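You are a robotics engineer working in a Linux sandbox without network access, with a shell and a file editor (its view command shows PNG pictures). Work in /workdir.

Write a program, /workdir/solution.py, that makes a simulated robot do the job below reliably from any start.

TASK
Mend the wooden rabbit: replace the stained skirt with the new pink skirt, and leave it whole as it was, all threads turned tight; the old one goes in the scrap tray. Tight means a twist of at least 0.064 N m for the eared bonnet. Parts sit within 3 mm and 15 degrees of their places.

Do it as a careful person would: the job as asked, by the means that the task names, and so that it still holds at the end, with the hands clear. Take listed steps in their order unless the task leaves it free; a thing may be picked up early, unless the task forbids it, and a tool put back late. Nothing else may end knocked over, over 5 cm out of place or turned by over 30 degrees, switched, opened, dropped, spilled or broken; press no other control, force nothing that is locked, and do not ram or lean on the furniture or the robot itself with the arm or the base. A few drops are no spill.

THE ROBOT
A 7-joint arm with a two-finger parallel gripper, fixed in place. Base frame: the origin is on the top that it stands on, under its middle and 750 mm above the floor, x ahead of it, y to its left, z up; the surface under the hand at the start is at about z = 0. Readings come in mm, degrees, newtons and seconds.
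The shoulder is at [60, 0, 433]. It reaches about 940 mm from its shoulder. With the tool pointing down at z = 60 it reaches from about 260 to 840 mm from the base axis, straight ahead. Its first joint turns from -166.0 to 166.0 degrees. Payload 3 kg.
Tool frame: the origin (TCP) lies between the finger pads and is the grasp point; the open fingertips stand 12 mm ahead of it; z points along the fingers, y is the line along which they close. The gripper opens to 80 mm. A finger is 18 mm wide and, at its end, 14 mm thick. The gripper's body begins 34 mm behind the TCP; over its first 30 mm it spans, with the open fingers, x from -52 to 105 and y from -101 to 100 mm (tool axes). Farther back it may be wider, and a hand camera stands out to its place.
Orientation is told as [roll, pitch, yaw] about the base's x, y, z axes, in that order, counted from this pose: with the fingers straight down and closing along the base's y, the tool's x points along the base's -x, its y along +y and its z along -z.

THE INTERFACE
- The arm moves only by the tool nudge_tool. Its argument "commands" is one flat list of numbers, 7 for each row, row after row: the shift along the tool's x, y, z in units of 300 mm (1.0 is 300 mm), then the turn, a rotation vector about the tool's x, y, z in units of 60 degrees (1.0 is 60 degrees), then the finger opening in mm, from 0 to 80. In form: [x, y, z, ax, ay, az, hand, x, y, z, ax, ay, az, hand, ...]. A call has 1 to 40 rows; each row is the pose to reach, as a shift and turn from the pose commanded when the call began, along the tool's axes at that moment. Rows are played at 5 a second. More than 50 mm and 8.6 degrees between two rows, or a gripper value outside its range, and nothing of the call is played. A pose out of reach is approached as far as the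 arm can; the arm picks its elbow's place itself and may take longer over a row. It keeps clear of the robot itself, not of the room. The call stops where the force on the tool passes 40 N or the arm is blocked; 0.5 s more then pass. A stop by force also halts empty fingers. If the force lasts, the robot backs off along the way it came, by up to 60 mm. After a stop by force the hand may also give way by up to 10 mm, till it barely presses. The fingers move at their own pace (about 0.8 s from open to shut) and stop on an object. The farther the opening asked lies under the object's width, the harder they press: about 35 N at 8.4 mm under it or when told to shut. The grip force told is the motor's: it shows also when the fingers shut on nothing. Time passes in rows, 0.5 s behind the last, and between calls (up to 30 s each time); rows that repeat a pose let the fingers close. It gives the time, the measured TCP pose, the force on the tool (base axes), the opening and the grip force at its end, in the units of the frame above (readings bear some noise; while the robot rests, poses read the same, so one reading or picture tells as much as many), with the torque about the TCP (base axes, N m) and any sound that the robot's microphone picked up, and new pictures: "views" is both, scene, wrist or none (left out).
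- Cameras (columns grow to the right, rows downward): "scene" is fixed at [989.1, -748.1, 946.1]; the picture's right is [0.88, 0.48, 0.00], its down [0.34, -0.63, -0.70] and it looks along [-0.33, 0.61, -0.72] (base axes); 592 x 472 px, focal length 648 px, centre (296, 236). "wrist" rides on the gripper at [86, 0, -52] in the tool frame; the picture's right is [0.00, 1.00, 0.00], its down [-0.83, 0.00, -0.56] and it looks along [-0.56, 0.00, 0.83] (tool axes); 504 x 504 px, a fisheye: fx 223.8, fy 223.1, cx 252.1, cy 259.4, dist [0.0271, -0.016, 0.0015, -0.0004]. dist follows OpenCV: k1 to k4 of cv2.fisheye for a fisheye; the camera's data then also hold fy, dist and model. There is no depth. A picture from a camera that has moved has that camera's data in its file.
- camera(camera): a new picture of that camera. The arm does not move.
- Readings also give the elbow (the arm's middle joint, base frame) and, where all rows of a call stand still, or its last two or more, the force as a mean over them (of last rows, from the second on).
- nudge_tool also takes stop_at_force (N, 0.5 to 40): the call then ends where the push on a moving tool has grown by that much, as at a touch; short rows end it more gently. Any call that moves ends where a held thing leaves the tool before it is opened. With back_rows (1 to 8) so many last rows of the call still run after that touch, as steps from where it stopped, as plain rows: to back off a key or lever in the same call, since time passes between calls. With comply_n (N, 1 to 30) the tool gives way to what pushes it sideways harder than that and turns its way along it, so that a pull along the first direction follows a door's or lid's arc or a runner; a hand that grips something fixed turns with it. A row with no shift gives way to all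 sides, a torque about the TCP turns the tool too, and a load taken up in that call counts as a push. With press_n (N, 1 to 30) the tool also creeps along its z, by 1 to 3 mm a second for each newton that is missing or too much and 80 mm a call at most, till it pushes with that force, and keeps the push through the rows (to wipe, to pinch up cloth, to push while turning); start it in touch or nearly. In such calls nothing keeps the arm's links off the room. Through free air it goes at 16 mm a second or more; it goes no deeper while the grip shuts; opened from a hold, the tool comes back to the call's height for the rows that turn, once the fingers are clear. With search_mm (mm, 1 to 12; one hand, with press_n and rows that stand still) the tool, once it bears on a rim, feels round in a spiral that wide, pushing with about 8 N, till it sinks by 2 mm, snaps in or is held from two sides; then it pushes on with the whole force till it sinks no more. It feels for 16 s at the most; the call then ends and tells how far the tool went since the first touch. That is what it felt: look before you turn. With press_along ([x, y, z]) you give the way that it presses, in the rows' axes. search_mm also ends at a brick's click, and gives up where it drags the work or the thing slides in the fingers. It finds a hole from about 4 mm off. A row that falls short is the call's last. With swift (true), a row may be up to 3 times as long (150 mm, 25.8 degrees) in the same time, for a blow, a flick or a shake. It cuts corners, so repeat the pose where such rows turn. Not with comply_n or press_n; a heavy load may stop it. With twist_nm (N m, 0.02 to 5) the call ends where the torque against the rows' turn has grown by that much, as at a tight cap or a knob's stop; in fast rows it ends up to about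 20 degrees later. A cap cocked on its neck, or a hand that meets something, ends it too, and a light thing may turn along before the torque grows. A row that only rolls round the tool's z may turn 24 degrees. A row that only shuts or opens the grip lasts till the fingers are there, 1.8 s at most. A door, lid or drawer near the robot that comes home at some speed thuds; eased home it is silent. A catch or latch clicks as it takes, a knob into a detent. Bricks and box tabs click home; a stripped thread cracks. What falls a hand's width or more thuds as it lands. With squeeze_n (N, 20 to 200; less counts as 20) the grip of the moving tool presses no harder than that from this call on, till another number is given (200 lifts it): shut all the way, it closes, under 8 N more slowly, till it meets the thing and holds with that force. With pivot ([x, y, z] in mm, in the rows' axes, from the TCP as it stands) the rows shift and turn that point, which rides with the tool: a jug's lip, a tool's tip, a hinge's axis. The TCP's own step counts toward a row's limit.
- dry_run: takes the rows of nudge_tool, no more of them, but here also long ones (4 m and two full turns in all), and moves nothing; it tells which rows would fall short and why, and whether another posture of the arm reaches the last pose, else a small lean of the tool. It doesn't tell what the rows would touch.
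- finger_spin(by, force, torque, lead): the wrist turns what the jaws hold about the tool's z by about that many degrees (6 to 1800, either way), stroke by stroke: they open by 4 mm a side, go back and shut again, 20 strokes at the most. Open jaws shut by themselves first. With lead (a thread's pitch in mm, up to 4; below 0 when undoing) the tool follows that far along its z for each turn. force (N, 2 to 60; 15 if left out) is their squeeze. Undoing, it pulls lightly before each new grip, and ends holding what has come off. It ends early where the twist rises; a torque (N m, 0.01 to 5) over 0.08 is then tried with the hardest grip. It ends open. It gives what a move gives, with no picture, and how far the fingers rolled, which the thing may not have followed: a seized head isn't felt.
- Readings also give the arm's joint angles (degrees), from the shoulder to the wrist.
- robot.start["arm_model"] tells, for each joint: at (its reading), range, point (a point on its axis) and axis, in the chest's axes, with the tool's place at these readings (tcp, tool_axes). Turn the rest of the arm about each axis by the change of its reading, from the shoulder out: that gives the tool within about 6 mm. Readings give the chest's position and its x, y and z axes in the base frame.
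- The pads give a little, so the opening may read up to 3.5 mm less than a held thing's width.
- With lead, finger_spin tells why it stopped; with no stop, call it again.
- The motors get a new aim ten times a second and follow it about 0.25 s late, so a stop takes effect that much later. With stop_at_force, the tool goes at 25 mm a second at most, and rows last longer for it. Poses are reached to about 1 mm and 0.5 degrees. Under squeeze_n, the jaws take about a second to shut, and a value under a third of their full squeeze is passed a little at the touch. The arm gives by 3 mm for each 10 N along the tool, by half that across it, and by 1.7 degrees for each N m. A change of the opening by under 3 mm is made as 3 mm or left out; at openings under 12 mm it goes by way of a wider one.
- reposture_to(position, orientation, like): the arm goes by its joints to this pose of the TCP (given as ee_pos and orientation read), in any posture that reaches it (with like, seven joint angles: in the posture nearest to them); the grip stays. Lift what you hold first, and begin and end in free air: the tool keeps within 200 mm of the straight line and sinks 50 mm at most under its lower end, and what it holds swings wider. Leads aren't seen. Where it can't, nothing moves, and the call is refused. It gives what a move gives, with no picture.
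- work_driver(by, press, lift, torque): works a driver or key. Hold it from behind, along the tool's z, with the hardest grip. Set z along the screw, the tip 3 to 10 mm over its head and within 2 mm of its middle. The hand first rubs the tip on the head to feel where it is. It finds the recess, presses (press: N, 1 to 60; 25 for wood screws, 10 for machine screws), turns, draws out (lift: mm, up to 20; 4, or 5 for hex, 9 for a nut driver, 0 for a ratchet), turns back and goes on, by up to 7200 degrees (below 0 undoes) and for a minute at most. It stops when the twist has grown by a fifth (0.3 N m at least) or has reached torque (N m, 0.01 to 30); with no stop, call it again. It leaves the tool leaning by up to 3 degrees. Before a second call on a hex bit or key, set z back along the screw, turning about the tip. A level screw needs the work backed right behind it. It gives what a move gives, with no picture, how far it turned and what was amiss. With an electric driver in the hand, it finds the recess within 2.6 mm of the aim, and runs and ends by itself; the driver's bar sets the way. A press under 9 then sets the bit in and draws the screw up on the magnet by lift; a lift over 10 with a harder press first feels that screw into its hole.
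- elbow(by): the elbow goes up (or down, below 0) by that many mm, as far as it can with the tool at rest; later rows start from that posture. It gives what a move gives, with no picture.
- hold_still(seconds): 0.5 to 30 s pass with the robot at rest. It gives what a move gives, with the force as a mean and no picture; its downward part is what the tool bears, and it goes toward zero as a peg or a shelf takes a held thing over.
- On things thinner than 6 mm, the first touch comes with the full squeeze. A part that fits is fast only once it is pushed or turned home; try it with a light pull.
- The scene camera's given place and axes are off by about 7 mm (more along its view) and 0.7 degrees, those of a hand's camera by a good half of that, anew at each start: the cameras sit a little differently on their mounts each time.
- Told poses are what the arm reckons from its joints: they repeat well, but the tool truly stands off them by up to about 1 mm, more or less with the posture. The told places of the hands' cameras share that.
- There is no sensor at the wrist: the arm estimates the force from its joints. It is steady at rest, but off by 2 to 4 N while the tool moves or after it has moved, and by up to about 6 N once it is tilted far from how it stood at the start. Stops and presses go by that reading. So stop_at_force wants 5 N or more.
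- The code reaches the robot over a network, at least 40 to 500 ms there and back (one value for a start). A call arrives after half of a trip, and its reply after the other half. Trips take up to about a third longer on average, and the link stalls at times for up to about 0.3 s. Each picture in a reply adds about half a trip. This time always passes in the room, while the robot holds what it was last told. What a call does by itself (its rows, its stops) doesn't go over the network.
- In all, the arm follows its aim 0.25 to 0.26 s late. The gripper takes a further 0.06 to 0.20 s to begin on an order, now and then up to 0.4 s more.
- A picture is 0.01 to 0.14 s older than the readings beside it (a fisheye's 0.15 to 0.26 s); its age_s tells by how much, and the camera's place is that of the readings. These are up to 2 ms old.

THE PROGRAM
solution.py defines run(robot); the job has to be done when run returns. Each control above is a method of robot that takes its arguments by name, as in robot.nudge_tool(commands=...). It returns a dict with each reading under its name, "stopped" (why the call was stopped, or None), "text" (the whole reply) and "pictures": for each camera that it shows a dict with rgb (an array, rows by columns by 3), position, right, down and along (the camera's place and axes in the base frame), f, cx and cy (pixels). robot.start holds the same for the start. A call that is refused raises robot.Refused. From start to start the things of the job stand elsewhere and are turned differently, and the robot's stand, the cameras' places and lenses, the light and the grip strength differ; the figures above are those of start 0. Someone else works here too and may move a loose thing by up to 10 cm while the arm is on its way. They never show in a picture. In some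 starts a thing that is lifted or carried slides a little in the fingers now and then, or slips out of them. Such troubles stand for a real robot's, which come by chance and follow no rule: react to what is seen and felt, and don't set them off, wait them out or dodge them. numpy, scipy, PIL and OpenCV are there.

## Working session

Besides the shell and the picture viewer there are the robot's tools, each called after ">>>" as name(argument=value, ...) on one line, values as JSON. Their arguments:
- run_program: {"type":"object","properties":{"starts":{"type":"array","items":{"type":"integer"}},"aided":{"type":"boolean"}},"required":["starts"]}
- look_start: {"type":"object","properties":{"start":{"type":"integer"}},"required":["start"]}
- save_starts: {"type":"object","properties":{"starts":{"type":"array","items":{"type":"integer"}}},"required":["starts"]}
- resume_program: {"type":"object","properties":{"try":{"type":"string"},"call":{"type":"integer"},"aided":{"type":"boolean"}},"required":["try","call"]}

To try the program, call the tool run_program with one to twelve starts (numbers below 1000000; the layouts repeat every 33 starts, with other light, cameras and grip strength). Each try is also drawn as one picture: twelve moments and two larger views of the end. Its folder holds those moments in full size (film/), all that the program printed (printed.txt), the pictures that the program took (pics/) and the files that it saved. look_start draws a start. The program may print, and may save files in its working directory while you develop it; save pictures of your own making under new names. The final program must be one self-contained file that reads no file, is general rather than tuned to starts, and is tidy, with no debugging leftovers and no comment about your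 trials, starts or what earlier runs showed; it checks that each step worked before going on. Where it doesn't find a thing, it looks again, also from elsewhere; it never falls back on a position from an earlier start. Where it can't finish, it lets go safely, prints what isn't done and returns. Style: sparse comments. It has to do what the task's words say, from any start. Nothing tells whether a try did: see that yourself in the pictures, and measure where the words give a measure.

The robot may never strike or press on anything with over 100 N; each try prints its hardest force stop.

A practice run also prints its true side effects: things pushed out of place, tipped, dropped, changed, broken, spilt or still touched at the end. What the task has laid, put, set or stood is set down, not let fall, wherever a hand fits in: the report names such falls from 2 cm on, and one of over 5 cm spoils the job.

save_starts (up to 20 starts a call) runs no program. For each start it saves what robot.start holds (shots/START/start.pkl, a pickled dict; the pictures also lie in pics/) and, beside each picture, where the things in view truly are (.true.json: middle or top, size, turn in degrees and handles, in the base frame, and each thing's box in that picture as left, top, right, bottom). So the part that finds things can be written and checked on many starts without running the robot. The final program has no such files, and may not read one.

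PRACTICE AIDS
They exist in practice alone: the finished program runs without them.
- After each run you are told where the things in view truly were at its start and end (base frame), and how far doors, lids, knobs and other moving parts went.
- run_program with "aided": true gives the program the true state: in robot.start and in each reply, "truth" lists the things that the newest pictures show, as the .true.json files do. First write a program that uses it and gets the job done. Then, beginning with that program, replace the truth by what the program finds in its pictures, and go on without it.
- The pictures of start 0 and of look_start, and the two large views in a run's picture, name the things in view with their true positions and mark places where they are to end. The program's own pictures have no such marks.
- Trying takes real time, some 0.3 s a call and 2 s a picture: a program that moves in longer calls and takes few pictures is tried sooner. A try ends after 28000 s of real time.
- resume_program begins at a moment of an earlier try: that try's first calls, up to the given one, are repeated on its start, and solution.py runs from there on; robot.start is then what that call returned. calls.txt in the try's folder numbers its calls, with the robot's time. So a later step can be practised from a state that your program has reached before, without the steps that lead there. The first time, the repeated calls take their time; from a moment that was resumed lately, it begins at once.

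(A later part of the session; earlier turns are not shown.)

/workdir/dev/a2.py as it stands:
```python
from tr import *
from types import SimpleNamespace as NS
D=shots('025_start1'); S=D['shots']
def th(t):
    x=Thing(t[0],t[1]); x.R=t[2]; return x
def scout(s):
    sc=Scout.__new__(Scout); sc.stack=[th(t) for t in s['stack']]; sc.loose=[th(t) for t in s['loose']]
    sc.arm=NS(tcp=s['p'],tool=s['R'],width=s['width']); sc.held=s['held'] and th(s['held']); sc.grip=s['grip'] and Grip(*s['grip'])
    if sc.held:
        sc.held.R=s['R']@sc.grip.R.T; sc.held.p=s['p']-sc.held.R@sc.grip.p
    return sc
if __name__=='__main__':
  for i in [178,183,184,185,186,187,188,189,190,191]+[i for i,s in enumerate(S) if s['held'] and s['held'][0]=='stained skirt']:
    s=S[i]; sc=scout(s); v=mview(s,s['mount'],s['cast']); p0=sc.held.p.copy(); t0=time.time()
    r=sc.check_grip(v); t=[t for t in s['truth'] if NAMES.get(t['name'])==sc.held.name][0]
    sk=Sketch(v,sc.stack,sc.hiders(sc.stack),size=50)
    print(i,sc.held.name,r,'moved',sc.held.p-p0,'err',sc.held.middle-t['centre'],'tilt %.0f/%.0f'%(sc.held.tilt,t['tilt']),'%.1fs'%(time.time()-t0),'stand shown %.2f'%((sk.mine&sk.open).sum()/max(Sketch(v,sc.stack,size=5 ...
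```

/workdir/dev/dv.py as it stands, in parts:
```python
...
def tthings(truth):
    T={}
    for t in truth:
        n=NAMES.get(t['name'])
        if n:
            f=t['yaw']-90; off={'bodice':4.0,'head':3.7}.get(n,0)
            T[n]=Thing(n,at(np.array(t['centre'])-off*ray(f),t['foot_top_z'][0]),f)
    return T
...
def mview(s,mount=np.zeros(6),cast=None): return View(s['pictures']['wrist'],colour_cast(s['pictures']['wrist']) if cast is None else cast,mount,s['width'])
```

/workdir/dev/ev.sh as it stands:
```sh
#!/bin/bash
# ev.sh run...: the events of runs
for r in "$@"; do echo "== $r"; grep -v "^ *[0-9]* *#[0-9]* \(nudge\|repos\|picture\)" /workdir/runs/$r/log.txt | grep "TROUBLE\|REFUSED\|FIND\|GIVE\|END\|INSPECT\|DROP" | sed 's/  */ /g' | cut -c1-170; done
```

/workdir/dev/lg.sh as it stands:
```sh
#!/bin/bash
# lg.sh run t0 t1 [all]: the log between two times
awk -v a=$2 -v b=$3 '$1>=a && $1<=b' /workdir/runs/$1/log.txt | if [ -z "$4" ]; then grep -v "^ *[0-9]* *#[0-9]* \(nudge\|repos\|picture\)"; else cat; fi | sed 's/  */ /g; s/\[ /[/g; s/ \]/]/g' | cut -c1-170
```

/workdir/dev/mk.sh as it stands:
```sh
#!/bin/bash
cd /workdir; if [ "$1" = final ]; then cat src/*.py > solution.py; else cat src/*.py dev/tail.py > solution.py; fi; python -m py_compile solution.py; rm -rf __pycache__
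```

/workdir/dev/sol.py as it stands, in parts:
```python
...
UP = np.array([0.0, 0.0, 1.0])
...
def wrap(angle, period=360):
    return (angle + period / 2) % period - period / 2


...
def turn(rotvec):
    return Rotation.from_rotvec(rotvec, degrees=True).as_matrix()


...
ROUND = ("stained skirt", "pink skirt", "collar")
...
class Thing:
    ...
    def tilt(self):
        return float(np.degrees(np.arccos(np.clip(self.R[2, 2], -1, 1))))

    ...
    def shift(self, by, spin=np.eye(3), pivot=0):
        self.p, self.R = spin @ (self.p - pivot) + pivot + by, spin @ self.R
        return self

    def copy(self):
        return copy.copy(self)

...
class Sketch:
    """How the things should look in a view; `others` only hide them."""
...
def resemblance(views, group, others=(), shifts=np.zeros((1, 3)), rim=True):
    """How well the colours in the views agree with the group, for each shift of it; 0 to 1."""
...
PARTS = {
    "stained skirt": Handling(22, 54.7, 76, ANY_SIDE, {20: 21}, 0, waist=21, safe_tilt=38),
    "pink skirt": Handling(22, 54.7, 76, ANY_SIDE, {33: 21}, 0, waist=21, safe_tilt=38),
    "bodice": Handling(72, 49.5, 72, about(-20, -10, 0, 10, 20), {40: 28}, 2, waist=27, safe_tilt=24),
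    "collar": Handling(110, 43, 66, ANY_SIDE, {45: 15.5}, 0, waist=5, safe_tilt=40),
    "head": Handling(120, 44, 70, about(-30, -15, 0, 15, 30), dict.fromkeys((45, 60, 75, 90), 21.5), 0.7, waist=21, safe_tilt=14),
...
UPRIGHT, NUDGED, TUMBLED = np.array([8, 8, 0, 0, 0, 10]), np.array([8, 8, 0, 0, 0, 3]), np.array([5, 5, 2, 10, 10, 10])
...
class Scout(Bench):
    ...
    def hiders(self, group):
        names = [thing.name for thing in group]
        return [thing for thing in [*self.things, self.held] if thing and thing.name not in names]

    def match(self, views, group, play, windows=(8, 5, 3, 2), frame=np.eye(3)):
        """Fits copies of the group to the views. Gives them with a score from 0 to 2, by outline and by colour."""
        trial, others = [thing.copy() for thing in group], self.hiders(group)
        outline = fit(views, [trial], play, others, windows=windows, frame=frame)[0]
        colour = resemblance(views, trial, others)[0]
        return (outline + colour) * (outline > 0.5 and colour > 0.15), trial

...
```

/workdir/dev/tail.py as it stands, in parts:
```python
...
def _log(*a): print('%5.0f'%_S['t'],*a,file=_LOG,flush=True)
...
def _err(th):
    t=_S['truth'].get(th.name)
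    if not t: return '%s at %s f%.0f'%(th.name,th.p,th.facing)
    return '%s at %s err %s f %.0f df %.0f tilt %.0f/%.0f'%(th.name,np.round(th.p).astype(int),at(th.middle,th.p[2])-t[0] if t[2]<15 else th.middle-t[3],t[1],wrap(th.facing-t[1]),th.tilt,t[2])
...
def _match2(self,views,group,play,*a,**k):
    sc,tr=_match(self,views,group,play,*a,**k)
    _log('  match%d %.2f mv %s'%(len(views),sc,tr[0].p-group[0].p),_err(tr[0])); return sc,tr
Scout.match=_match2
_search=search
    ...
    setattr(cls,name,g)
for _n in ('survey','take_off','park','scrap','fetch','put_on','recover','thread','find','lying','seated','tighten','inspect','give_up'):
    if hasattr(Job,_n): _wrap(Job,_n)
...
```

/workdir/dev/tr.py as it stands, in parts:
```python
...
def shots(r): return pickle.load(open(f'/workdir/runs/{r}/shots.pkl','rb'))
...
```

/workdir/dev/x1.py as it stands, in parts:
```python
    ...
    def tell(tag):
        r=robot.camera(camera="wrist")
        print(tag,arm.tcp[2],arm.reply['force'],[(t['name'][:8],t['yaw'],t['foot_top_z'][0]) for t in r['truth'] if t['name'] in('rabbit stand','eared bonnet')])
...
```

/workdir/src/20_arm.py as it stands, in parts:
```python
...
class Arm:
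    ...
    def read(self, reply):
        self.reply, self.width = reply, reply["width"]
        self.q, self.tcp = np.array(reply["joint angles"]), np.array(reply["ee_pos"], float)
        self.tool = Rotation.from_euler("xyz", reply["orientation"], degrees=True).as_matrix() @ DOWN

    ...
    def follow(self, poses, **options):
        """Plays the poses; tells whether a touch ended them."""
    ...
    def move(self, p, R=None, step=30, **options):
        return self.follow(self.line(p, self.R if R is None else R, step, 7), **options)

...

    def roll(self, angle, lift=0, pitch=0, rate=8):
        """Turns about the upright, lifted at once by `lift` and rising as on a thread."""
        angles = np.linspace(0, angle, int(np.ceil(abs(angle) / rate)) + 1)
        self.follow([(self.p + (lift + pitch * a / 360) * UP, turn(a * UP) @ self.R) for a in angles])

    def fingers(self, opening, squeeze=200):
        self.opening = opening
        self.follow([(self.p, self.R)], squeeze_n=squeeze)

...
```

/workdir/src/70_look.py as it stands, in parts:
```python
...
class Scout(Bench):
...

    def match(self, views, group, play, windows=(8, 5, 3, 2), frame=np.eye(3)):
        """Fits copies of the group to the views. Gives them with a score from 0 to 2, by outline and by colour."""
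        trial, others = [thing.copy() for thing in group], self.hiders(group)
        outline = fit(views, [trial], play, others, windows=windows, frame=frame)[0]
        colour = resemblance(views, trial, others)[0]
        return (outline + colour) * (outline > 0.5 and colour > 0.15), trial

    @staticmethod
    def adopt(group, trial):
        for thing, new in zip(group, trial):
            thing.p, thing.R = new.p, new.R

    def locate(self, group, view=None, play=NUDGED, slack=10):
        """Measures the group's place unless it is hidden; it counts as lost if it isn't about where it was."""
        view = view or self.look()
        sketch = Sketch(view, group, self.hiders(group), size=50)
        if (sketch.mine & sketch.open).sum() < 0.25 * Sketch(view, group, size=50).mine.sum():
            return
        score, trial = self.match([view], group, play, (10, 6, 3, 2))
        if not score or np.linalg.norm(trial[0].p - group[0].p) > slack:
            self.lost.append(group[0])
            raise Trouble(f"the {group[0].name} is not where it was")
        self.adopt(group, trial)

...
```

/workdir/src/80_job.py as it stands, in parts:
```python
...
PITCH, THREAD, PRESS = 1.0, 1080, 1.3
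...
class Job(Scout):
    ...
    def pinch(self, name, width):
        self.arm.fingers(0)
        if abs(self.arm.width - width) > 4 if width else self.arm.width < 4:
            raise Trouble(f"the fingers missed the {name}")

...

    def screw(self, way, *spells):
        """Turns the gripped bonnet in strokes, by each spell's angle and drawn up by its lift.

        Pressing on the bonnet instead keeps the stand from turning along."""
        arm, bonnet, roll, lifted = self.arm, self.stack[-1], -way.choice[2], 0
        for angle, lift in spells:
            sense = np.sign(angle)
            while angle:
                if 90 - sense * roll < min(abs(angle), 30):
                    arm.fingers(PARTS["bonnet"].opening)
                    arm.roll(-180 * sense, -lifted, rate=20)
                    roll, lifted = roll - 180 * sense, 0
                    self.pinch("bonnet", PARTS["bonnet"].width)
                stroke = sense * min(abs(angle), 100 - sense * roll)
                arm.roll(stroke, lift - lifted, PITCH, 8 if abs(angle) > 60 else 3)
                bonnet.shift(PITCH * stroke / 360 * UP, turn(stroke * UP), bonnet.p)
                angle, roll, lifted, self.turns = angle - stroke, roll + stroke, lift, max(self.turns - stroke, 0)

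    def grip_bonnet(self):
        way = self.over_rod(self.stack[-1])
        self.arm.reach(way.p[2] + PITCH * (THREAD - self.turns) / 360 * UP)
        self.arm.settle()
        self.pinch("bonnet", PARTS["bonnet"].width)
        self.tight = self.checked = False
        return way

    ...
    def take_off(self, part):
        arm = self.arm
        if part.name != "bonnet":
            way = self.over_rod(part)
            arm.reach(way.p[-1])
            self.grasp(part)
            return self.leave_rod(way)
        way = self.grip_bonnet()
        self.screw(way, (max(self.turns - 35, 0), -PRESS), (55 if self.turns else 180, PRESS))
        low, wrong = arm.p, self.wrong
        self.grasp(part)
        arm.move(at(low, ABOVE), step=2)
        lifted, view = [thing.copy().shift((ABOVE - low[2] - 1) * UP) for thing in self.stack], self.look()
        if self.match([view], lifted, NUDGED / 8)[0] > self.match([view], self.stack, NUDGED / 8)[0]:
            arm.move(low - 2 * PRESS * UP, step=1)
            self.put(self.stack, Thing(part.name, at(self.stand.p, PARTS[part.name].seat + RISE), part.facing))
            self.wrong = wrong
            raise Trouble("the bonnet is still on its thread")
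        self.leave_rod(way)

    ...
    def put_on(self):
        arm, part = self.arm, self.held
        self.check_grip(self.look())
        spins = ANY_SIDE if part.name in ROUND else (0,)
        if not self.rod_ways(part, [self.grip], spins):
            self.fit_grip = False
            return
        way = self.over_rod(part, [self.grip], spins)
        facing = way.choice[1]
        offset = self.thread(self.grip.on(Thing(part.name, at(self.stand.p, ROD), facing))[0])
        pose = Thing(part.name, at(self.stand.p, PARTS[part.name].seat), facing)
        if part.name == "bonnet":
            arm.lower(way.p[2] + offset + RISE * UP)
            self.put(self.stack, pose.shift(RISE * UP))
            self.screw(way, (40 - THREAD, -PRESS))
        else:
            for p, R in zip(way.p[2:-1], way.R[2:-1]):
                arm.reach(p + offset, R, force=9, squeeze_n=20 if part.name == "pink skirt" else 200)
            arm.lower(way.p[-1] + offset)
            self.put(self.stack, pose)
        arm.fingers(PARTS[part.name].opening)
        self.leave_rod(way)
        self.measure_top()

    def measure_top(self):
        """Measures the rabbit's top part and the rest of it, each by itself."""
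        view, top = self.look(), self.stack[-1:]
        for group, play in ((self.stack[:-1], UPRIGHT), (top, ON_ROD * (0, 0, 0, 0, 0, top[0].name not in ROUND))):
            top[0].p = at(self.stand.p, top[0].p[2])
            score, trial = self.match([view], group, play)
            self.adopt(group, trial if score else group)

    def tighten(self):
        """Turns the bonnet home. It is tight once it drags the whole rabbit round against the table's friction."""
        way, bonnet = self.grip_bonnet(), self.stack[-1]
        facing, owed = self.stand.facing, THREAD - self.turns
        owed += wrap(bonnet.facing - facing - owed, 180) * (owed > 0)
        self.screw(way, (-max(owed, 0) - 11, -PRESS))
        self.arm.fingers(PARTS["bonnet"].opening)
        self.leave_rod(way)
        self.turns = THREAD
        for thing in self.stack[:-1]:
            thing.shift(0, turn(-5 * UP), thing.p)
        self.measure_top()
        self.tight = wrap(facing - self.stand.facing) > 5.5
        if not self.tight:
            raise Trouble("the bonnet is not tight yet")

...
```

```bash
cd /workdir; python - <<'E'
def sub(f,a,b):
    s=open(f).read(); assert a in s,(f,a); open(f,'w').write(s.replace(a,b))
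s=open('src/80_job.py').read()
a=s.index('    def screw(self'); b=s.index('    def grip_bonnet')
s=s[:a]+'''    def screw(self, way, angle):
        """Turns the gripped bonnet in strokes. Pressing on it keeps the stand from turning along."""
        arm, bonnet, sense, roll = self.arm, self.stack[-1], np.sign(angle), -way.choice[2]
        while angle:
            if 90 - sense * roll < min(abs(angle), 30):
                arm.fingers(PARTS["bonnet"].opening)
                arm.roll(-180 * sense, rate=20)
                roll -= 180 * sense
                self.pinch("bonnet", PARTS["bonnet"].width)
            stroke = sense * min(abs(angle), 100 - sense * roll)
            arm.roll(stroke, PRESS, PITCH, 8 if abs(angle) > 60 else 3)
            bonnet.shift(PITCH * stroke / 360 * UP, turn(stroke * UP), bonnet.p)
            angle, roll, self.turns = angle - stroke, roll + stroke, max(self.turns - stroke, 0)

'''+s[b:]
open('src/80_job.py','w').write(s)
f='src/80_job.py'
sub(f,"self.screw(way, (max(self.turns - 35, 0), -PRESS), (55 if self.turns else 180, PRESS))","self.screw(way, self.turns + 40 if self.turns else 180)")
sub(f,"self.screw(way, (40 - THREAD, -PRESS))","self.screw(way, 40 - THREAD)")
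sub(f,"self.screw(way, (-max(owed, 0) - 11, -PRESS))","self.screw(way, -max(owed, 0) - 11)")
sub(f,"arm.move(low - 2 * PRESS * UP, step=1)","arm.move(low - PRESS * UP, step=1)")
sub(f,"ON_ROD * (0, 0, 0, 0, 0, top[0].name not in ROUND)","ON_ROD")
s=open('src/20_arm.py').read()
a=s.index('    def roll(self'); b=s.index('    def fingers')
s=s[:a]+'''    def roll(self, angle, press=0, pitch=0, rate=8):
        """Turns about the upright, rising as on a thread and held down by `press` meanwhile."""
        angles = np.linspace(0, angle, int(np.ceil(abs(angle) / rate)) + 1)
        poses = [(self.p + pitch * a / 360 * UP, turn(a * UP) @ self.R) for a in angles]
        self.follow([(p - press * UP, R) for p, R in poses] + poses[-1:])

'''+s[b:]
open('src/20_arm.py','w').write(s)
s=open('dev/tail.py').read()
s=s.replace('''    _log('  match%d %.2f mv %s'%(len(views),sc,tr[0].p-group[0].p),_err(tr[0])); return sc,tr
''','''    if not _S.get('quiet'): _log('  match%d %.2f mv %s'%(len(views),sc,tr[0].p-group[0].p),_err(tr[0]))
    _S['best']=max(_S.get('best',0),sc)
    return sc,tr
def _quiet(name,tell):
    f=getattr(Scout,name)
    def g(self,*a,**k):
        old=_S.get('quiet'); _S['quiet']=True; _S['best']=0; c=_time.process_time()
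        try: r=f(self,*a,**k)
        finally: _S['quiet']=old
        _log('  %s %.2f %.0fs'%(name,_S['best'],_time.process_time()-c),_err(tell(self,r,a))); return r
    setattr(Scout,name,g)
_quiet('check_grip',lambda s,r,a:s.held); _quiet('lying',lambda s,r,a:r[1]); _quiet('seated',lambda s,r,a:r[1]); _quiet('locate',lambda s,r,a:a[0][0])
''').replace("'find','lying','seated',","'find',")
open('dev/tail.py','w').write(s)
E
dev/mk.sh; cd dev; cat > a4.py <<'E'
from a2 import *
for r in ('025_start1','026_start7'):
  S=shots(r)['shots']
  for i,s in enumerate(S[:50]):
    if not s['stack']: continue
    sc=scout(s); v=mview(s,s['mount'],s['cast']); T=tthings(s['truth']); tilt={NAMES.get(t['name']):t['tilt'] for t in s['truth']}
    for g in [sc.stack]+[[t] for t in sc.loose if t.name in('head','bodice','bonnet')]:
        if np.linalg.norm((g[0].p-s['p'])[:2])>90 or s['p'][2]>230 or any(t.name not in T or tilt[t.name]>3 for t in g): continue
        g2=[T[t.name] for t in g]
        sk=Sketch(v,g2,sc.hiders(g2),size=50)
        if (sk.mine&sk.open).sum()<0.25*Sketch(v,g2,size=50).mine.sum(): continue
        res=[]
        for spin in (0,-10,10,-24,24,-40,40,180):
            m=sc.match([v],[t.copy().shift(0,turn(spin*UP),t.p) for t in g2],NUDGED,(10,6,3,2)); res.append('%.2f/%3.0f'%(m[0],wrap(m[1][0].facing-g2[0].facing)))
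        print(i,g[0].name,len(g),'held' if sc.held else '',' '.join(res))
E
python a4.py
```

```text
Traceback (most recent call last):
  File "/workdir/dev/a4.py", line 6, in <module>
    sc=scout(s); v=mview(s,s['mount'],s['cast']); T=tthings(s['truth']); tilt={NAMES.get(t['name']):t['tilt'] for t in s['truth']}
                                                                                                    ~^^^^^^^^
KeyError: 'tilt'
```

```bash
cd /workdir/dev; sed -i "s/:t\['tilt'\] for t/:t.get('tilt',0) for t/" a4.py; python a4.py
```

```text
8 stand 6  1.45/  0 1.47/ -0 1.31/  3 0.00/-21 1.06/ 26 0.00/-38 1.01/ 42 1.30/179
9 stand 6  1.39/  0 1.38/ -0 1.38/  2 1.05/-22 1.21/ 24 0.00/-38 1.17/ 40 1.23/179
10 stand 5 held 1.37/ -0 1.28/ -3 1.32/  2 1.05/-23 1.11/ 24 1.02/-40 1.13/ 40 1.15/180
11 stand 5 held 1.46/ -1 1.40/ -3 1.32/  5 1.25/-24 1.26/ 24 1.18/-39 1.25/ 40 1.14/-180
13 bonnet 1  1.44/  0 1.45/ -3 1.36/  5 1.20/-21 1.26/ 24 1.07/-40 1.25/ 40 1.44/180
14 stand 5  1.49/ -0 1.35/ -7 1.37/  9 1.28/-24 1.28/ 24 1.30/-40 1.24/ 40 1.32/-180
15 stand 5  1.29/  0 1.24/ -2 1.26/  3 1.17/-24 1.10/ 23 1.13/-38 1.08/ 39 1.21/180
16 stand 4 held 1.48/ -0 1.35/ -8 1.37/  9 1.38/-24 1.38/ 24 1.39/-39 1.41/ 39 1.42/-180
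23 stand 4  1.55/  0 1.39/ -7 1.45/  7 1.35/-24 1.41/ 24 1.34/-39 1.48/ 40 1.31/-180
24 stand 4  1.52/ -1 1.39/ -6 1.40/  7 1.37/-24 1.36/ 24 1.41/-39 1.36/ 40 1.39/180
25 stand 3 held 1.43/ -0 1.32/ -3 1.34/  3 1.22/-25 1.23/ 24 1.21/-39 1.25/ 39 1.21/-180
28 stand 3  1.42/  0 1.33/ -8 1.28/  8 1.31/-23 1.25/ 24 1.21/-39 1.29/ 40 1.22/180
29 stand 3  1.53/ -0 1.46/ -3 1.45/  3 1.22/-24 1.26/ 23 1.17/-40 1.20/ 39 1.25/180
30 stand 2 held 1.50/ -0 1.39/-10 1.38/ 10 1.37/-24 1.39/ 24 1.38/-39 1.39/ 40 1.34/180
32 bodice 1  1.49/  0 1.49/ -1 1.47/  2 1.16/-24 1.12/ 24 1.09/-38 1.05/ 39 1.23/-180
33 stand 2  1.48/ -1 1.34/ -6 1.38/  8 1.35/-24 1.38/ 24 1.38/-39 1.41/ 40 1.33/-180
34 stand 2  1.55/ -0 1.39/ -6 1.40/  8 1.34/-24 1.38/ 24 1.40/-39 1.41/ 40 1.36/180
48 stand 1 held 1.57/ -0 1.46/ -4 1.39/  4 1.33/-24 1.30/ 24 1.43/-40 1.30/ 39 1.34/180
8 stand 6  1.55/ -1 1.53/ -1 1.44/  1 1.03/-23 1.15/ 22 0.96/-38 1.08/ 41 1.32/-180
9 stand 6  1.46/ -0 1.45/ -1 1.41/  1 1.08/-23 1.25/ 22 0.98/-38 1.17/ 38 1.23/179
10 stand 5 held 1.49/ -1 1.41/ -3 1.44/  2 1.23/-23 1.39/ 24 1.15/-39 1.34/ 39 1.18/179
11 stand 6  1.57/ -0 1.54/ -1 1.38/  2 1.00/-24 1.17/ 22 0.96/-46 1.06/ 39 1.30/-180
12 stand 6  1.45/ -0 1.44/ -1 1.45/  0 1.08/-23 1.24/ 22 0.99/-37 1.19/ 39 1.24/178
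13 stand 5 held 1.53/ -1 1.50/ -3 1.42/  4 1.23/-22 1.43/ 23 1.20/-39 1.40/ 39 1.21/180
14 stand 5 held 1.50/ -0 1.42/ -4 1.37/  3 1.35/-24 1.35/ 24 1.31/-39 1.34/ 40 1.24/-179
16 bonnet 1  1.33/ -0 1.34/ -1 1.34/  1 1.09/-14 1.13/ 22 1.16/-39 1.05/ 36 1.35/-179
17 stand 5  1.58/ -1 1.52/ -3 1.49/  2 1.40/-23 1.30/ 24 1.36/-40 1.28/ 40 1.33/-180
18 stand 5  1.49/ -1 1.43/ -8 1.41/  9 1.43/-24 1.33/ 24 1.35/-40 1.34/ 39 1.23/180
19 stand 4 held 1.59/ -0 1.50/ -4 1.52/  5 1.40/-25 1.42/ 24 1.41/-39 1.43/ 39 1.51/180
21 head 1  1.60/ -0 1.51/-10 1.46/  9 1.47/-24 1.41/ 24 1.47/-41 1.33/ 40 1.31/-180
22 stand 4  1.59/ -0 1.52/ -3 1.52/  3 1.41/-23 1.36/ 23 1.37/-38 1.39/ 39 1.51/-180
23 stand 4  1.60/  0 1.52/ -9 1.58/ 10 1.50/-24 1.55/ 24 1.48/-40 1.52/ 40 1.38/180
24 stand 3 held 1.46/ -0 1.42/ -2 1.44/  2 1.25/-23 1.24/ 24 1.22/-39 1.20/ 38 1.28/180
27 stand 3  1.48/ -0 1.45/ -3 1.45/  2 1.25/-23 1.24/ 23 1.21/-39 1.26/ 39 1.35/-180
28 stand 3  1.50/  0 1.44/ -4 1.40/  5 1.36/-23 1.33/ 23 1.33/-39 1.30/ 38 1.25/-180
31 bodice 1  1.57/  0 1.56/ -1 1.58/  2 1.24/-24 1.27/ 22 1.23/-39 1.23/ 39 1.27/-180
32 stand 2  1.57/  0 1.49/ -3 1.48/  4 1.39/-24 1.45/ 24 1.40/-40 1.41/ 40 1.47/180
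33 stand 2  1.56/  0 1.53/-10 1.49/ 10 1.51/-24 1.47/ 24 1.46/-40 1.46/ 40 1.39/-180
41 stand 1 held 1.55/ -0 1.55/-10 1.57/ 10 1.55/-24 1.50/ 24 1.55/-40 1.45/ 40 1.29/-180
43 stand 2  1.58/  1 1.47/ -4 1.48/  5 1.43/-23 1.45/ 24 1.48/-39 1.47/ 40 1.52/-180
```

```bash
cd /workdir; python - <<'E'
def sub(f,a,b):
    s=open(f).read(); assert a in s,(f,a); open(f,'w').write(s.replace(a,b))
f='src/70_look.py'
sub(f,'''    @staticmethod
    def adopt(''','''    def match_facing(self, views, group, play, windows=(10, 6, 3, 2)):
        """The same for an upright group that may have turned by more than a fit can follow."""
        score, trial = self.match(views, group, play, windows)
        if group[0].name in ROUND:
            return score, trial
        spun = ([thing.copy().shift(0, turn(spin * UP), thing.p) for thing in trial] for spin in range(-48, 49, 8))
        rival = self.match(views, max(spun, key=lambda things: resemblance(views, things, self.hiders(group))[0]), play, (5, 3, 2))
        return rival if rival[0] > score + 0.03 else (score, trial)

    @staticmethod
    def adopt(''')
sub(f,'''        score, trial = self.match([view], group, play, (10, 6, 3, 2))
''','''        score, trial = (self.match_facing if group[0].tilt < 1 else self.match)([view], group, NUDGED)
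''')
sub(f,"def locate(self, group, view=None, play=NUDGED, slack=10)","def locate(self, group, view=None, slack=10)")
sub('src/80_job.py',"score, trial = self.match([view], group, play)","score, trial = self.match_facing([view], group, play)")
E
dev/mk.sh; cd dev; cat > a4.py <<'E'
from a2 import *
E=[]
for r in ('025_start1','026_start7'):
  S=shots(r)['shots']
  for i,s in enumerate(S[:50]):
    if not s['stack']: continue
    sc=scout(s); v=mview(s,s['mount'],s['cast']); T=tthings(s['truth']); tilt={NAMES.get(t['name']):t.get('tilt',0) for t in s['truth']}
    for g in [sc.stack]+[[t] for t in sc.loose if t.name in('head','bodice','bonnet')]:
        if np.linalg.norm((g[0].p-s['p'])[:2])>90 or s['p'][2]>230 or any(t.name not in T or tilt[t.name]>3 for t in g): continue
        g2=[T[t.name] for t in g]
        sk=Sketch(v,g2,sc.hiders(g2),size=50)
        if (sk.mine&sk.open).sum()<0.25*Sketch(v,g2,size=50).mine.sum(): continue
        res=[]; t0=time.time()
        for spin in (0,-7,12,-24,35):
            m=sc.match_facing([v],[t.copy().shift([1,1,0],turn(spin*UP),t.p) for t in g2],NUDGED); res.append(round(wrap(m[1][0].facing-g2[0].facing)))
        E.append(res)
        if np.abs(res).max()>4: print(i,g[0].name,len(g),'held' if sc.held else '',res,'%.2f'%((time.time()-t0)/5))
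print(len(E),np.abs(E).mean(0))
E
python a4.py
```

```text
14 stand 5  [0, -2, 1, 0, -13] 0.18
23 stand 4  [0, -1, 1, 6, 1] 0.18
25 stand 3 held [0, -1, 6, 0, -1] 0.18
28 stand 3  [0, -4, -2, -5, 12] 0.17
29 stand 3  [0, -2, 1, 0, 11] 0.17
30 stand 2 held [-1, -6, 12, 0, -3] 0.17
48 stand 1 held [0, -2, -10, -64, -1] 0.14
14 stand 5 held [0, -2, 11, -23, -13] 0.20
17 stand 5  [-1, -2, 10, -2, -1] 0.20
18 stand 5  [-1, 1, -12, -24, 2] 0.20
21 head 1  [0, 1, 1, -7, 1] 0.11
23 stand 4  [0, 1, 12, 0, 2] 0.17
33 stand 2  [0, 1, 12, 1, -5] 0.16
41 stand 1 held [0, -31, -28, -24, 19] 0.15
40 [0.25 2.3  3.55 4.3  2.45]
```

```bash
cd /workdir; python - <<'E'
def sub(f,a,b):
    s=open(f).read(); assert a in s,(f,a); open(f,'w').write(s.replace(a,b))
f='src/70_look.py'
sub(f,'''        if group[0].name in ROUND:
            return score, trial
''','''        if self.held or group[0].name in ROUND or group[0].tilt > 1:
            return score, trial
''')
sub(f,"(self.match_facing if group[0].tilt < 1 else self.match)([view]","self.match_facing([view]")
sub(f,"The same for an upright group that may have turned by more than a fit can follow.","The same, but an upright group in plain sight may have turned by more than a fit can follow.")
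E
dev/mk.sh
```

```text
(no output)
```

>>> run_program(starts=[7], aided=true)

```text
start 7: the program ran to its end; ended at 1582 s after 662 calls; force stops 0; side effects: none; picture: runs/029_start7/film.png
truly, at the start (base frame, mm): rabbit stand middle [408.0, -72.0, 86.0], turned 8.0 degrees; pink skirt middle [395.0, 54.0, 25.0], turned -40.0 degrees; blue bodice middle [409.0, -76.0, 91.0], turned 8.0 degrees; ruff collar middle [408.0, -72.0, 115.0], turned 8.0 degrees; wooden rabbit head middle [409.0, -76.0, 140.0], turned 8.0 degrees; eared bonnet middle [408.0, -72.0, 194.0], turned 8.0 degrees; stained skirt middle [408.0, -72.0, 47.0], turned 8.0 degrees; scrap tray top [575.0, -10.0, 4.0], turned 0.0 degrees
truly, at the end (base frame, mm): rabbit stand middle [408.0, -72.0, 86.0], turned 8.0 degrees; pink skirt middle [407.0, -72.0, 47.0], turned 12.0 degrees; blue bodice middle [233.0, -89.0, 19.0], turned 60.0 degrees; ruff collar middle [245.0, 48.0, 5.0], turned 31.0 degrees; wooden rabbit head middle [666.0, 91.0, 20.0], turned 15.0 degrees; eared bonnet middle [485.0, 79.0, 33.0], turned 105.0 degrees; stained skirt middle [584.0, -25.0, 29.0], turned 31.0 degrees; scrap tray top [575.0, -10.0, 4.0], turned 0.0 degrees; scrap tray middle [575.0, -10.0, 11.0], turned 0.0 degrees; ball of yarn middle [452.0, 202.0, 48.0], turned -173.0 degrees; ball of yarn middle [518.0, 269.0, 103.0], turned -160.0 degrees; ball of yarn middle [603.0, 222.0, 55.0], turned 9.0 degrees; wicker basket middle [520.0, 260.0, 43.0], turned -172.0 degrees; ball of yarn middle [436.0, 313.0, 53.0], turned 20.0 degrees
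truly, parts that move: doll ear turns from -60 (shut) to 60 (open) degrees: 0.1 at the start, 0.1 to 0.1 on the way, 0.1 at the end; doll ear turns from -60 (shut) to 60 (open) degrees: 0.1 at the start, 0.1 to 0.1 on the way, 0.1 at the end; far doll arm turns from -40 (shut) to 170 (open) degrees: 0 at the start, 0 to 0 on the way, 0 at the end; doll ear turns from -60 (shut) to 60 (open) degrees: 0.1 at the start, 0.1 to 0.1 on the way, 0.1 at the end
the part slipped in the fingers; trying again
something is in the hand's way; trying again
something is in the hand's way; trying again
something is in the hand's way; trying again
something is in the hand's way; trying again
something is in the hand's way; trying again
something is in the hand's way; trying again
something is in the hand's way; trying again
something is in the hand's way; trying again
something is in the hand's way; trying again
something is in the hand's way; trying again
something is in the hand's way; trying again
something is in the hand's way; trying again
something is in the hand's way; trying again
something is in the hand's way; trying again
something is in the hand's way; trying again
something is in the hand's way; trying again
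something is in the hand's way; trying again
something is in the hand's way; trying again
something is in the hand's way; trying again
something is in the hand's way; trying again
something is in the hand's way; trying again
something is in the hand's way; trying again
something is in the hand's way; trying again
something is in the hand's way; trying again
something is in the hand's way; trying again
something is in the hand's way; trying again
something is in the hand's way; trying again
something is in the hand's way; trying again
something is in the hand's way; trying again
Giving up: too much went wrong.
Not done: the bodice is not on the rabbit; the collar is not on the rabbit; the head is not on the rabbit; the bonnet is not on the rabbit; the bonnet is not tight.
```

```bash
cd /workdir; dev/ev.sh 029_start7 | head -6; t=$(grep -m1 "FETCH bodice" runs/029_start7/log.txt | awk '{print $1}'); dev/lg.sh 029_start7 $t $((t+75)) all | grep -v picture | cut -c1-150
```

```text
== 029_start7
 517 TROUBLE in put_on Slip('the part slipped in the fingers')
 526 FIND pink skirt cpu 38
 566 TROUBLE in take_off Trouble("something is in the hand's way")
 601 TROUBLE in take_off Trouble("something is in the hand's way")
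 635 TROUBLE in take_off Trouble("something is in the hand's way")
 79 locate 1.45 0s stand at [408 -72 0] err [0.4 0.4 0.] f -82 df 0 tilt 0/0
 171 match1 0.00 mv [-1. -0.2 0.] stand at [407 -72 13] err [-0.6 0.2 12.9] f -82 df 0 tilt 0/0
 171 match1 1.48 mv [0.2 0.5 0.] stand at [409 -71 0] err [0.6 0.9 0.] f -82 df 0 tilt 0/0
 176 PARK held bonnet cpu 21
 177 check_grip 1.52 0s bonnet at [467 -62 177] err [0.5 0.6 0.3] f -82 df 0 tilt 1/0
 184 went way 0 of 391 cost 7.1 heading -75 dip 91 dq [-1 2 1 0 -1 -1 1]
 185 check_grip 1.51 0s bonnet at [485 80 111] err [0.2 0.2 1.] f 15 df -0 tilt 1/1
 203 locate 1.34 0s bonnet at [486 80 0] err [1. 0.8 0.] f 15 df -0 tilt 0/0
 203 TAKE_OFF head cpu 24
 210 went way 0 of 197 cost 0.8 heading 98 dip 60 dq [0 2 1 0 -1 -2 1]
 214 locate 1.56 0s stand at [409 -71 0] err [0.7 1. 0.] f -82 df -0 tilt 0/0
 221 locate 1.52 0s stand at [409 -71 0] err [0.6 1.2 0.] f -82 df -0 tilt 0/0
 236 PARK held head cpu 25
 237 check_grip 1.49 0s head at [418 -140 198] err [0.1 1.4 1.9] f -82 df -0 tilt 1/1
 243 went way 0 of 399 cost 5.2 heading 105 dip 59 dq [0 0 0 0 0 0 0]
 245 check_grip 1.44 0s head at [666 92 131] err [0.4 0.6 2.8] f -75 df -0 tilt 0/1
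 265 locate 1.60 0s head at [665 95 0] err [-0. 0.4 0.] f -75 df -0 tilt 0/0
 265 TAKE_OFF collar cpu 27
 268 went way 0 of 99 cost 0.7 heading 143 dip 45 dq [0 1 0 0 0 0 0]
 271 locate 1.58 0s stand at [408 -71 0] err [0.5 0.7 0.] f -82 df -0 tilt 0/0
 279 locate 1.58 0s stand at [409 -71 0] err [0.6 0.9 0.] f -82 df -1 tilt 0/0
 295 PARK held collar cpu 28
 296 check_grip 1.51 0s collar at [464 -114 203] err [-0.4 0.8 1.3] f -82 df -2 tilt 1/0
 303 went way 0 of 294 cost 5.7 heading 165 dip 41 dq [-1 2 0 0 -1 -2 1]
 304 check_grip 1.69 0s collar at [244 49 136] err [-0.2 1. 3.5] f -60 df -2 tilt 5/4
 324 locate 1.73 0s collar at [245 49 0] err [0.3 1.4 0.] f -59 df -3 tilt 0/0
 324 TAKE_OFF bodice cpu 30
 329 went way 0 of 50 cost 1.1 heading 97 dip 40 dq [0 2 1 0 -1 -2 1]
 332 locate 1.48 0s stand at [408 -71 0] err [0.5 1. 0.] f -82 df 0 tilt 0/0
 340 locate 1.52 0s stand at [409 -71 0] err [0.7 0.7 0.] f -82 df 0 tilt 0/0
 357 PARK held bodice cpu 31
 359 check_grip 1.28 3s bodice at [419 -142 189] err [0.6 -0.4 0.1] f -82 df 0 tilt 1/0
 368 went way 0 of 213 cost 4.1 heading 150 dip 39 dq [0 0 0 0 0 0 0]
 370 check_grip 1.31 0s bodice at [231 -86 122] err [0.4 0.1 0.3] f -30 df -0 tilt 1/1
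 388 locate 1.57 0s bodice at [229 -87 0] err [-0.4 0.3 0.] f -30 df -0 tilt 0/0
 388 TAKE_OFF stained skirt cpu 35
 393 went way 0 of 59 cost 0.8 heading 98 dip 20 dq [-2 0 2 0 -1 -1 1]
 396 locate 1.55 0s stand at [408 -71 0] err [-0.2 1. 0.] f -82 df -0 tilt 0/0
 403 locate 1.59 0s stand at [408 -71 0] err [-0.1 0.6 0.] f -82 df -0 tilt 0/0
 426 SCRAP held stained skirt cpu 36
 427 check_grip 1.38 0s stained skirt at [417 -141 195] err [-0.6 0.2 -1.4] f -82 df -0 tilt 1/0
 430 went way 0 of 205 cost 3.3 heading 120 dip 55 dq [0 0 0 0 0 0 0]
 432 locate 1.69 0s tray at [574.3 -10.4 0.] f-0
 439 locate 1.69 0s tray at [574.3 -10.2 0.] f-0
 456 locate 1.39 0s stained skirt at [583 -24 4] err [-0.8 0.7 0.] f -59 df -0 tilt 0/0
 456 FETCH pink skirt cpu 36
 462 went way 0 of 15 cost 9.0 heading 35 dip 33 dq [3 -2 -2 0 -1 1 2]
 465 locate 1.63 0s pink skirt at [395 55 0] err [-0.2 1.5 0.] f -130 df 135 tilt 0/0
 473 locate 1.64 0s pink skirt at [395 55 0] err [-0.1 1.3 0.] f -130 df 135 tilt 0/0
 487 PUT_ON held pink skirt cpu 37
 489 check_grip 1.52 0s pink skirt at [395 56 128] err [0.5 0.9 -1.1] f -131 df 138 tilt 1/0
 496 went way 0 of 60 cost 1.4 heading 96 dip 34 dq [-2 -2 2 0 -1 -1 1]
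 497 check_grip 1.48 0s pink skirt at [415 -141 194] err [-0.2 0.7 -0.5] f -70 df 140 tilt 0/1
 497 locate 1.63 0s stand at [408 -72 0] err [-0.2 0.4 0.] f -82 df -0 tilt 0/0
 504 check_grip 1.51 0s pink skirt at [408 -71 194] err [0. 0.7 -0.6] f -72 df 141 tilt 0/1
 504 locate 0.00 0s stand at [408 -72 0] err [-0.2 0.4 0.] f -82 df -0 tilt 0/0
 506 THREAD held pink skirt cpu 38
 517 TROUBLE in put_on Slip('the part slipped in the fingers')
 517 RECOVER held pink skirt cpu 38
 526 FIND pink skirt cpu 38
 529 went way 17 of 648 cost -3.8 heading 90 dip 55 dq [5 0 -5 0 0 0 0]
 534 went way 283 of 648 cost -6.5 heading -90 dip 55 dq [-6 0 6 0 0 0 0]
 538 went way 259 of 648 cost -5.3 heading -120 dip 60 dq [-4 0 4 0 0 0 0]
 540 match3 1.25 mv [0. -0.1 0.] stand at [408 -72 0] err [-0.2 0.3 0.] f -82 df -0 tilt 0/0
 540 seated 1.54 0s pink skirt at [407 -72 22] err [0.4 0.2 -0.2] f -78 df 141 tilt 0/0
 540 TAKE_OFF pink skirt cpu 39
 544 went way 0 of 63 cost 1.2 heading 93 dip 33 dq [0 0 0 0 0 0 0]
 547 locate 1.59 0s stand at [408 -71 0] err [-0.3 0.9 0.] f -82 df -0 tilt 0/0
 555 locate 1.62 0s stand at [408 -71 0] err [-0.3 1. 0.] f -82 df 0 tilt 0/0
 566 TROUBLE in take_off Trouble("something is in the hand's way")
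 566 RECOVER cpu 39
 576 TAKE_OFF pink skirt cpu 39
 579 went way 13 of 64 cost 1.1 heading 93 dip 33 dq [-2 -2 2 0 -1 -1 1]
 582 locate 1.61 0s stand at [408 -72 0] err [-0.3 0.3 0.] f -82 df 0 tilt 0/0
 590 locate 1.59 0s stand at [408 -72 0] err [-0.3 0.3 0.] f -82 df 0 tilt 0/0
 601 TROUBLE in take_off Trouble("something is in the hand's way")
 601 RECOVER cpu 40
 611 TAKE_OFF pink skirt cpu 40
 613 went way 18 of 64 cost 1.8 heading 153 dip 33 dq [-1 -1 1 0 -1 0 0]
 616 locate 1.62 0s stand at [407 -72 0] err [-0.6 0.4 0.] f -82 df -0 tilt 0/0
 624 locate 1.62 0s stand at [408 -72 0] err [-0.5 0.5 0.] f -82 df 0 tilt 0/0
 635 TROUBLE in take_off Trouble("something is in the hand's way")
 635 RECOVER cpu 41
 645 TAKE_OFF pink skirt cpu 41
 648 went way 23 of 65 cost 1.8 heading 153 dip 33 dq [0 0 0 0 0 0 0]
 650 locate 1.59 0s stand at [408 -71 0] err [-0.4 0.5 0.] f -82 df 0 tilt 0/0
 658 locate 1.60 0s stand at [408 -71 0] err [-0.4 0.7 0.] f -82 df 0 tilt 0/0
 669 TROUBLE in take_off Trouble("something is in the hand's way")
 669 RECOVER cpu 41
 679 TAKE_OFF pink skirt cpu 41
 681 went way 27 of 65 cost 1.8 heading 63 dip 33 dq [6 0 -6 0 1 1 0]
 684 locate 1.58 0s stand at [408 -71 0] err [-0.4 0.9 0.] f -82 df 0 tilt 0/0
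 692 locate 1.64 0s stand at [408 -71 0] err [-0.3 0.9 0.] f -82 df 0 tilt 0/0
 703 TROUBLE in take_off Trouble("something is in the hand's way")
 703 RECOVER cpu 42
 713 TAKE_OFF pink skirt cpu 42
 718 went way 22 of 64 cost 2.0 heading 63 dip 33 dq [-2 -2 2 0 -1 -2 1]
 721 locate 1.61 0s stand at [408 -72 0] err [-0.3 0.5 0.] f -82 df 0 tilt 0/0
 729 locate 1.62 0s stand at [408 -72 0] err [-0.3 0.3 0.] f -82 df 0 tilt 0/0
 740 TROUBLE in take_off Trouble("something is in the hand's way")
 740 RECOVER cpu 43
 750 TAKE_OFF pink skirt cpu 43
 752 went way 17 of 64 cost 1.6 heading 63 dip 33 dq [-1 0 1 0 0 0 0]
 755 locate 1.58 0s stand at [408 -71 0] err [-0.2 0.6 0.] f -82 df 0 tilt 0/0
 763 locate 1.65 0s stand at [408 -71 0] err [-0.2 0.7 0.] f -82 df 0 tilt 0/0
 774 TROUBLE in take_off Trouble("something is in the hand's way")
 774 RECOVER cpu 43
 784 TAKE_OFF pink skirt cpu 43
 787 went way 14 of 64 cost 1.1 heading 108 dip 33 dq [1 0 -1 0 0 0 -1]
 790 locate 1.64 0s stand at [408 -71 0] err [-0.3 0.8 0.] f -82 df 0 tilt 0/0
 797 locate 1.60 0s stand at [408 -71 0] err [-0.4 0.7 0.] f -82 df 0 tilt 0/0
 809 TROUBLE in take_off Trouble("something is in the hand's way")
 809 RECOVER cpu 44
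 819 TAKE_OFF pink skirt cpu 44
 821 went way 48 of 64 cost 3.5 heading 48 dip 33 dq [9 0 -9 0 0 0 0]
 824 locate 1.60 0s stand at [408 -71 0] err [-0.2 1.2 0.] f -82 df 0 tilt 0/0
 832 locate 1.63 0s stand at [408 -71 0] err [-0.1 1. 0.] f -82 df 0 tilt 0/0
 843 TROUBLE in take_off Trouble("something is in the hand's way")
 843 RECOVER cpu 45
 853 TAKE_OFF pink skirt cpu 45
 861 went way 59 of 64 cost 8.1 heading -57 dip 33 dq [-2 0 2 0 0 0 0]
 864 locate 1.61 0s stand at [408 -71 0] err [-0.1 0.7 0.] f -82 df 0 tilt 0/0
 872 locate 1.60 0s stand at [408 -71 0] err [0.4 0.5 0.] f -82 df 0 tilt 0/0
 883 TROUBLE in take_off Trouble("something is in the hand's way")
 883 RECOVER cpu 46
 893 TAKE_OFF pink skirt cpu 46
 898 went way 44 of 59 cost 6.4 heading -147 dip 33 dq [1 0 -2 0 0 -1 -1]
 900 locate 1.63 0s stand at [408 -72 0] err [-0.4 0.3 0.] f -82 df 0 tilt 0/0
 908 locate 1.62 0s stand at [408 -72 0] err [-0.3 0.5 0.] f -82 df 0 tilt 0/0
 919 TROUBLE in take_off Trouble("something is in the hand's way")
 919 RECOVER cpu 47
 930 TAKE_OFF pink skirt cpu 47
 932 went way 54 of 64 cost 5.8 heading -147 dip 33 dq [0 0 0 0 0 0 0]
 935 locate 1.61 0s stand at [408 -72 0] err [-0.1 0.1 0.] f -82 df -0 tilt 0/0
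 942 locate 1.61 0s stand at [408 -72 0] err [-0.1 0.1 0.] f -82 df 0 tilt 0/0
 953 TROUBLE in take_off Trouble("something is in the hand's way")
 953 RECOVER cpu 48
 964 TAKE_OFF pink skirt cpu 48
 967 went way 37 of 64 cost 2.2 heading 123 dip 33 dq [-2 -1 2 0 -1 0 1]
 969 locate 1.62 0s stand at [408 -72 0] err [-0.3 0.4 0.] f -82 df -0 tilt 0/0
 977 locate 1.58 0s stand at [407 -72 0] err [-0.5 0.4 0.] f -82 df 1 tilt 0/0
 988 TROUBLE in take_off Trouble("something is in the hand's way")
 988 RECOVER cpu 48
 999 TAKE_OFF pink skirt cpu 48
 1009 went way 62 of 65 cost 9.2 heading 33 dip 33 dq [0 1 -1 0 -1 -1 1]
 1011 locate 1.60 0s stand at [408 -71 0] err [0.3 1.3 0.] f -82 df 0 tilt 0/0
 1019 locate 1.64 0s stand at [408 -71 0] err [0.2 1.1 0.] f -82 df 1 tilt 0/0
 1030 TROUBLE in take_off Trouble("something is in the hand's way")
 1030 RECOVER cpu 50
 1041 TAKE_OFF pink skirt cpu 50
 1046 went way 31 of 63 cost 2.6 heading 139 dip 33 dq [2 -1 -2 0 1 0 -1]
 1048 locate 1.65 0s stand at [408 -71 0] err [-0.3 0.9 0.] f -82 df 0 tilt 0/0
 1056 locate 1.60 0s stand at [408 -71 0] err [-0.5 1. 0.] f -82 df 0 tilt 0/0
 1067 TROUBLE in take_off Trouble("something is in the hand's way")
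 1067 RECOVER cpu 51
 1078 TAKE_OFF pink skirt cpu 51
 1082 went way 57 of 65 cost 7.5 heading -57 dip 33 dq [-1 0 1 0 0 0 0]
 1085 locate 1.60 0s stand at [408 -71 0] err [0.1 0.8 0.] f -82 df -0 tilt 0/0
 1093 locate 1.61 0s stand at [408 -71 0] err [-0.2 0.6 0.] f -82 df 0 tilt 0/0
 1104 TROUBLE in take_off Trouble("something is in the hand's way")
 1104 RECOVER cpu 51
 1114 TAKE_OFF pink skirt cpu 51
 1117 went way 53 of 59 cost 8.0 heading -57 dip 33 dq [-9 0 9 0 0 0 0]
 1120 locate 1.57 0s stand at [408 -72 0] err [-0. 0.4 0.] f -82 df 0 tilt 0/0
 1128 locate 1.63 0s stand at [408 -72 0] err [-0.1 0.4 0.] f -82 df 1 tilt 0/0
 1139 TROUBLE in take_off Trouble("something is in the hand's way")
 1139 RECOVER cpu 52
 1149 TAKE_OFF pink skirt cpu 52
 1157 went way 12 of 59 cost 2.2 heading 78 dip 33 dq [-2 -2 2 0 -1 -2 1]
 1159 locate 1.61 0s stand at [408 -71 0] err [-0.3 0.6 0.] f -82 df 0 tilt 0/0
 1167 locate 1.60 0s stand at [408 -72 0] err [-0.2 0.2 0.] f -82 df 0 tilt 0/0
 1178 TROUBLE in take_off Trouble("something is in the hand's way")
 1178 RECOVER cpu 53
 1188 TAKE_OFF pink skirt cpu 53
 1191 went way 45 of 64 cost 3.3 heading 48 dip 33 dq [3 0 -3 0 0 1 0]
 1194 locate 1.62 0s stand at [408 -71 0] err [-0.2 0.7 0.] f -82 df 0 tilt 0/0
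 1201 locate 1.62 0s stand at [408 -71 0] err [-0.2 0.7 0.] f -82 df 0 tilt 0/0
 1212 TROUBLE in take_off Trouble("something is in the hand's way")
 1212 RECOVER cpu 54
 1223 TAKE_OFF pink skirt cpu 54
 1228 went way 41 of 64 cost 3.0 heading 168 dip 33 dq [0 0 0 0 0 0 0]
 1230 locate 1.60 0s stand at [408 -72 0] err [-0.4 0.5 0.] f -82 df -0 tilt 0/0
 1238 locate 1.61 0s stand at [408 -71 0] err [-0.3 0.6 0.] f -82 df 0 tilt 0/0
 1249 TROUBLE in take_off Trouble("something is in the hand's way")
 1249 RECOVER cpu 55
 1259 TAKE_OFF pink skirt cpu 55
 1262 went way 11 of 65 cost 1.2 heading 78 dip 33 dq [2 0 -2 0 0 0 0]
 1264 locate 1.59 0s stand at [408 -71 0] err [-0.1 1. 0.] f -82 df 0 tilt 0/0
 1272 locate 1.60 0s stand at [408 -71 0] err [-0.4 0.7 0.] f -82 df 1 tilt 0/0
 1283 TROUBLE in take_off Trouble("something is in the hand's way")
 1283 RECOVER cpu 55
 1294 TAKE_OFF pink skirt cpu 55
 1296 went way 58 of 64 cost 7.9 heading 33 dip 33 dq [3 0 -3 0 0 0 0]
 1298 locate 1.58 0s stand at [408 -71 0] err [0. 1.4 0.] f -82 df 0 tilt 0/0
 1306 locate 1.62 0s stand at [408 -71 0] err [-0.1 1.4 0.] f -82 df 0 tilt 0/0
 1318 TROUBLE in take_off Trouble("something is in the hand's way")
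 1318 RECOVER cpu 56
 1328 TAKE_OFF pink skirt cpu 56
 1333 went way 43 of 64 cost 3.3 heading 168 dip 33 dq [-1 -1 1 0 -1 0 1]
 1336 locate 1.60 0s stand at [408 -72 0] err [-0.4 0.2 0.] f -82 df 0 tilt 0/0
 1343 locate 1.59 0s stand at [408 -72 0] err [-0.5 0.5 0.] f -82 df 0 tilt 0/0
 1354 TROUBLE in take_off Trouble("something is in the hand's way")
 1354 RECOVER cpu 57
 1365 TAKE_OFF pink skirt cpu 57
 1367 went way 51 of 65 cost 5.7 heading -147 dip 33 dq [0 0 -1 0 0 0 0]
 1370 locate 1.59 0s stand at [408 -72 0] err [-0.2 0.4 0.] f -82 df 0 tilt 0/0
 1377 locate 1.63 0s stand at [408 -72 0] err [-0.3 0.3 0.] f -82 df 1 tilt 0/0
 1388 TROUBLE in take_off Trouble("something is in the hand's way")
 1388 RECOVER cpu 58
 1398 TAKE_OFF pink skirt cpu 58
 1407 went way 63 of 65 cost 9.1 heading 33 dip 33 dq [0 1 0 0 -1 -1 1]
 1410 locate 1.57 0s stand at [409 -71 0] err [0.6 1.4 0.] f -82 df 0 tilt 0/0
 1417 locate 1.60 0s stand at [408 -71 0] err [0.3 1.2 0.] f -82 df 0 tilt 0/0
 1428 TROUBLE in take_off Trouble("something is in the hand's way")
 1428 RECOVER cpu 59
 1438 TAKE_OFF pink skirt cpu 59
 1443 went way 0 of 63 cost 1.2 heading 93 dip 33 dq [2 0 -2 0 1 0 -1]
 1446 locate 1.60 0s stand at [408 -71 0] err [-0.2 1. 0.] f -82 df 0 tilt 0/0
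 1453 locate 1.62 0s stand at [408 -71 0] err [-0.3 1.2 0.] f -82 df 0 tilt 0/0
 1464 TROUBLE in take_off Trouble("something is in the hand's way")
 1464 RECOVER cpu 60
 1475 TAKE_OFF pink skirt cpu 60
 1481 went way 36 of 64 cost 2.1 heading 63 dip 33 dq [-2 -2 2 0 -1 -2 1]
 1484 locate 1.62 0s stand at [408 -71 0] err [-0.3 0.6 0.] f -82 df 1 tilt 0/0
 1491 locate 1.65 0s stand at [408 -71 0] err [-0.3 0.6 0.] f -82 df 1 tilt 0/0
 1502 TROUBLE in take_off Trouble("something is in the hand's way")
 1502 RECOVER cpu 61
 1513 TAKE_OFF pink skirt cpu 61
 1516 went way 55 of 64 cost 7.9 heading 34 dip 33 dq [1 0 -1 0 0 0 0]
 1518 locate 1.57 0s stand at [408 -71 0] err [-0.3 0.8 0.] f -82 df 1 tilt 0/0
 1526 locate 1.62 0s stand at [408 -71 0] err [-0.2 0.7 0.] f -82 df 0 tilt 0/0
 1537 TROUBLE in take_off Trouble("something is in the hand's way")
 1537 RECOVER cpu 62
 1547 TAKE_OFF pink skirt cpu 62
 1550 went way 2 of 64 cost 1.2 heading 93 dip 33 dq [0 0 0 0 0 0 0]
 1553 locate 1.60 0s stand at [408 -71 0] err [-0.5 0.8 0.] f -82 df 0 tilt 0/0
 1560 locate 1.62 0s stand at [408 -71 0] err [-0.5 0.5 0.] f -82 df -0 tilt 0/0
 1572 TROUBLE in take_off Trouble("something is in the hand's way")
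 1572 GIVE_UP cpu 63
 1572 RECOVER cpu 63
 1582 END cpu 63
```

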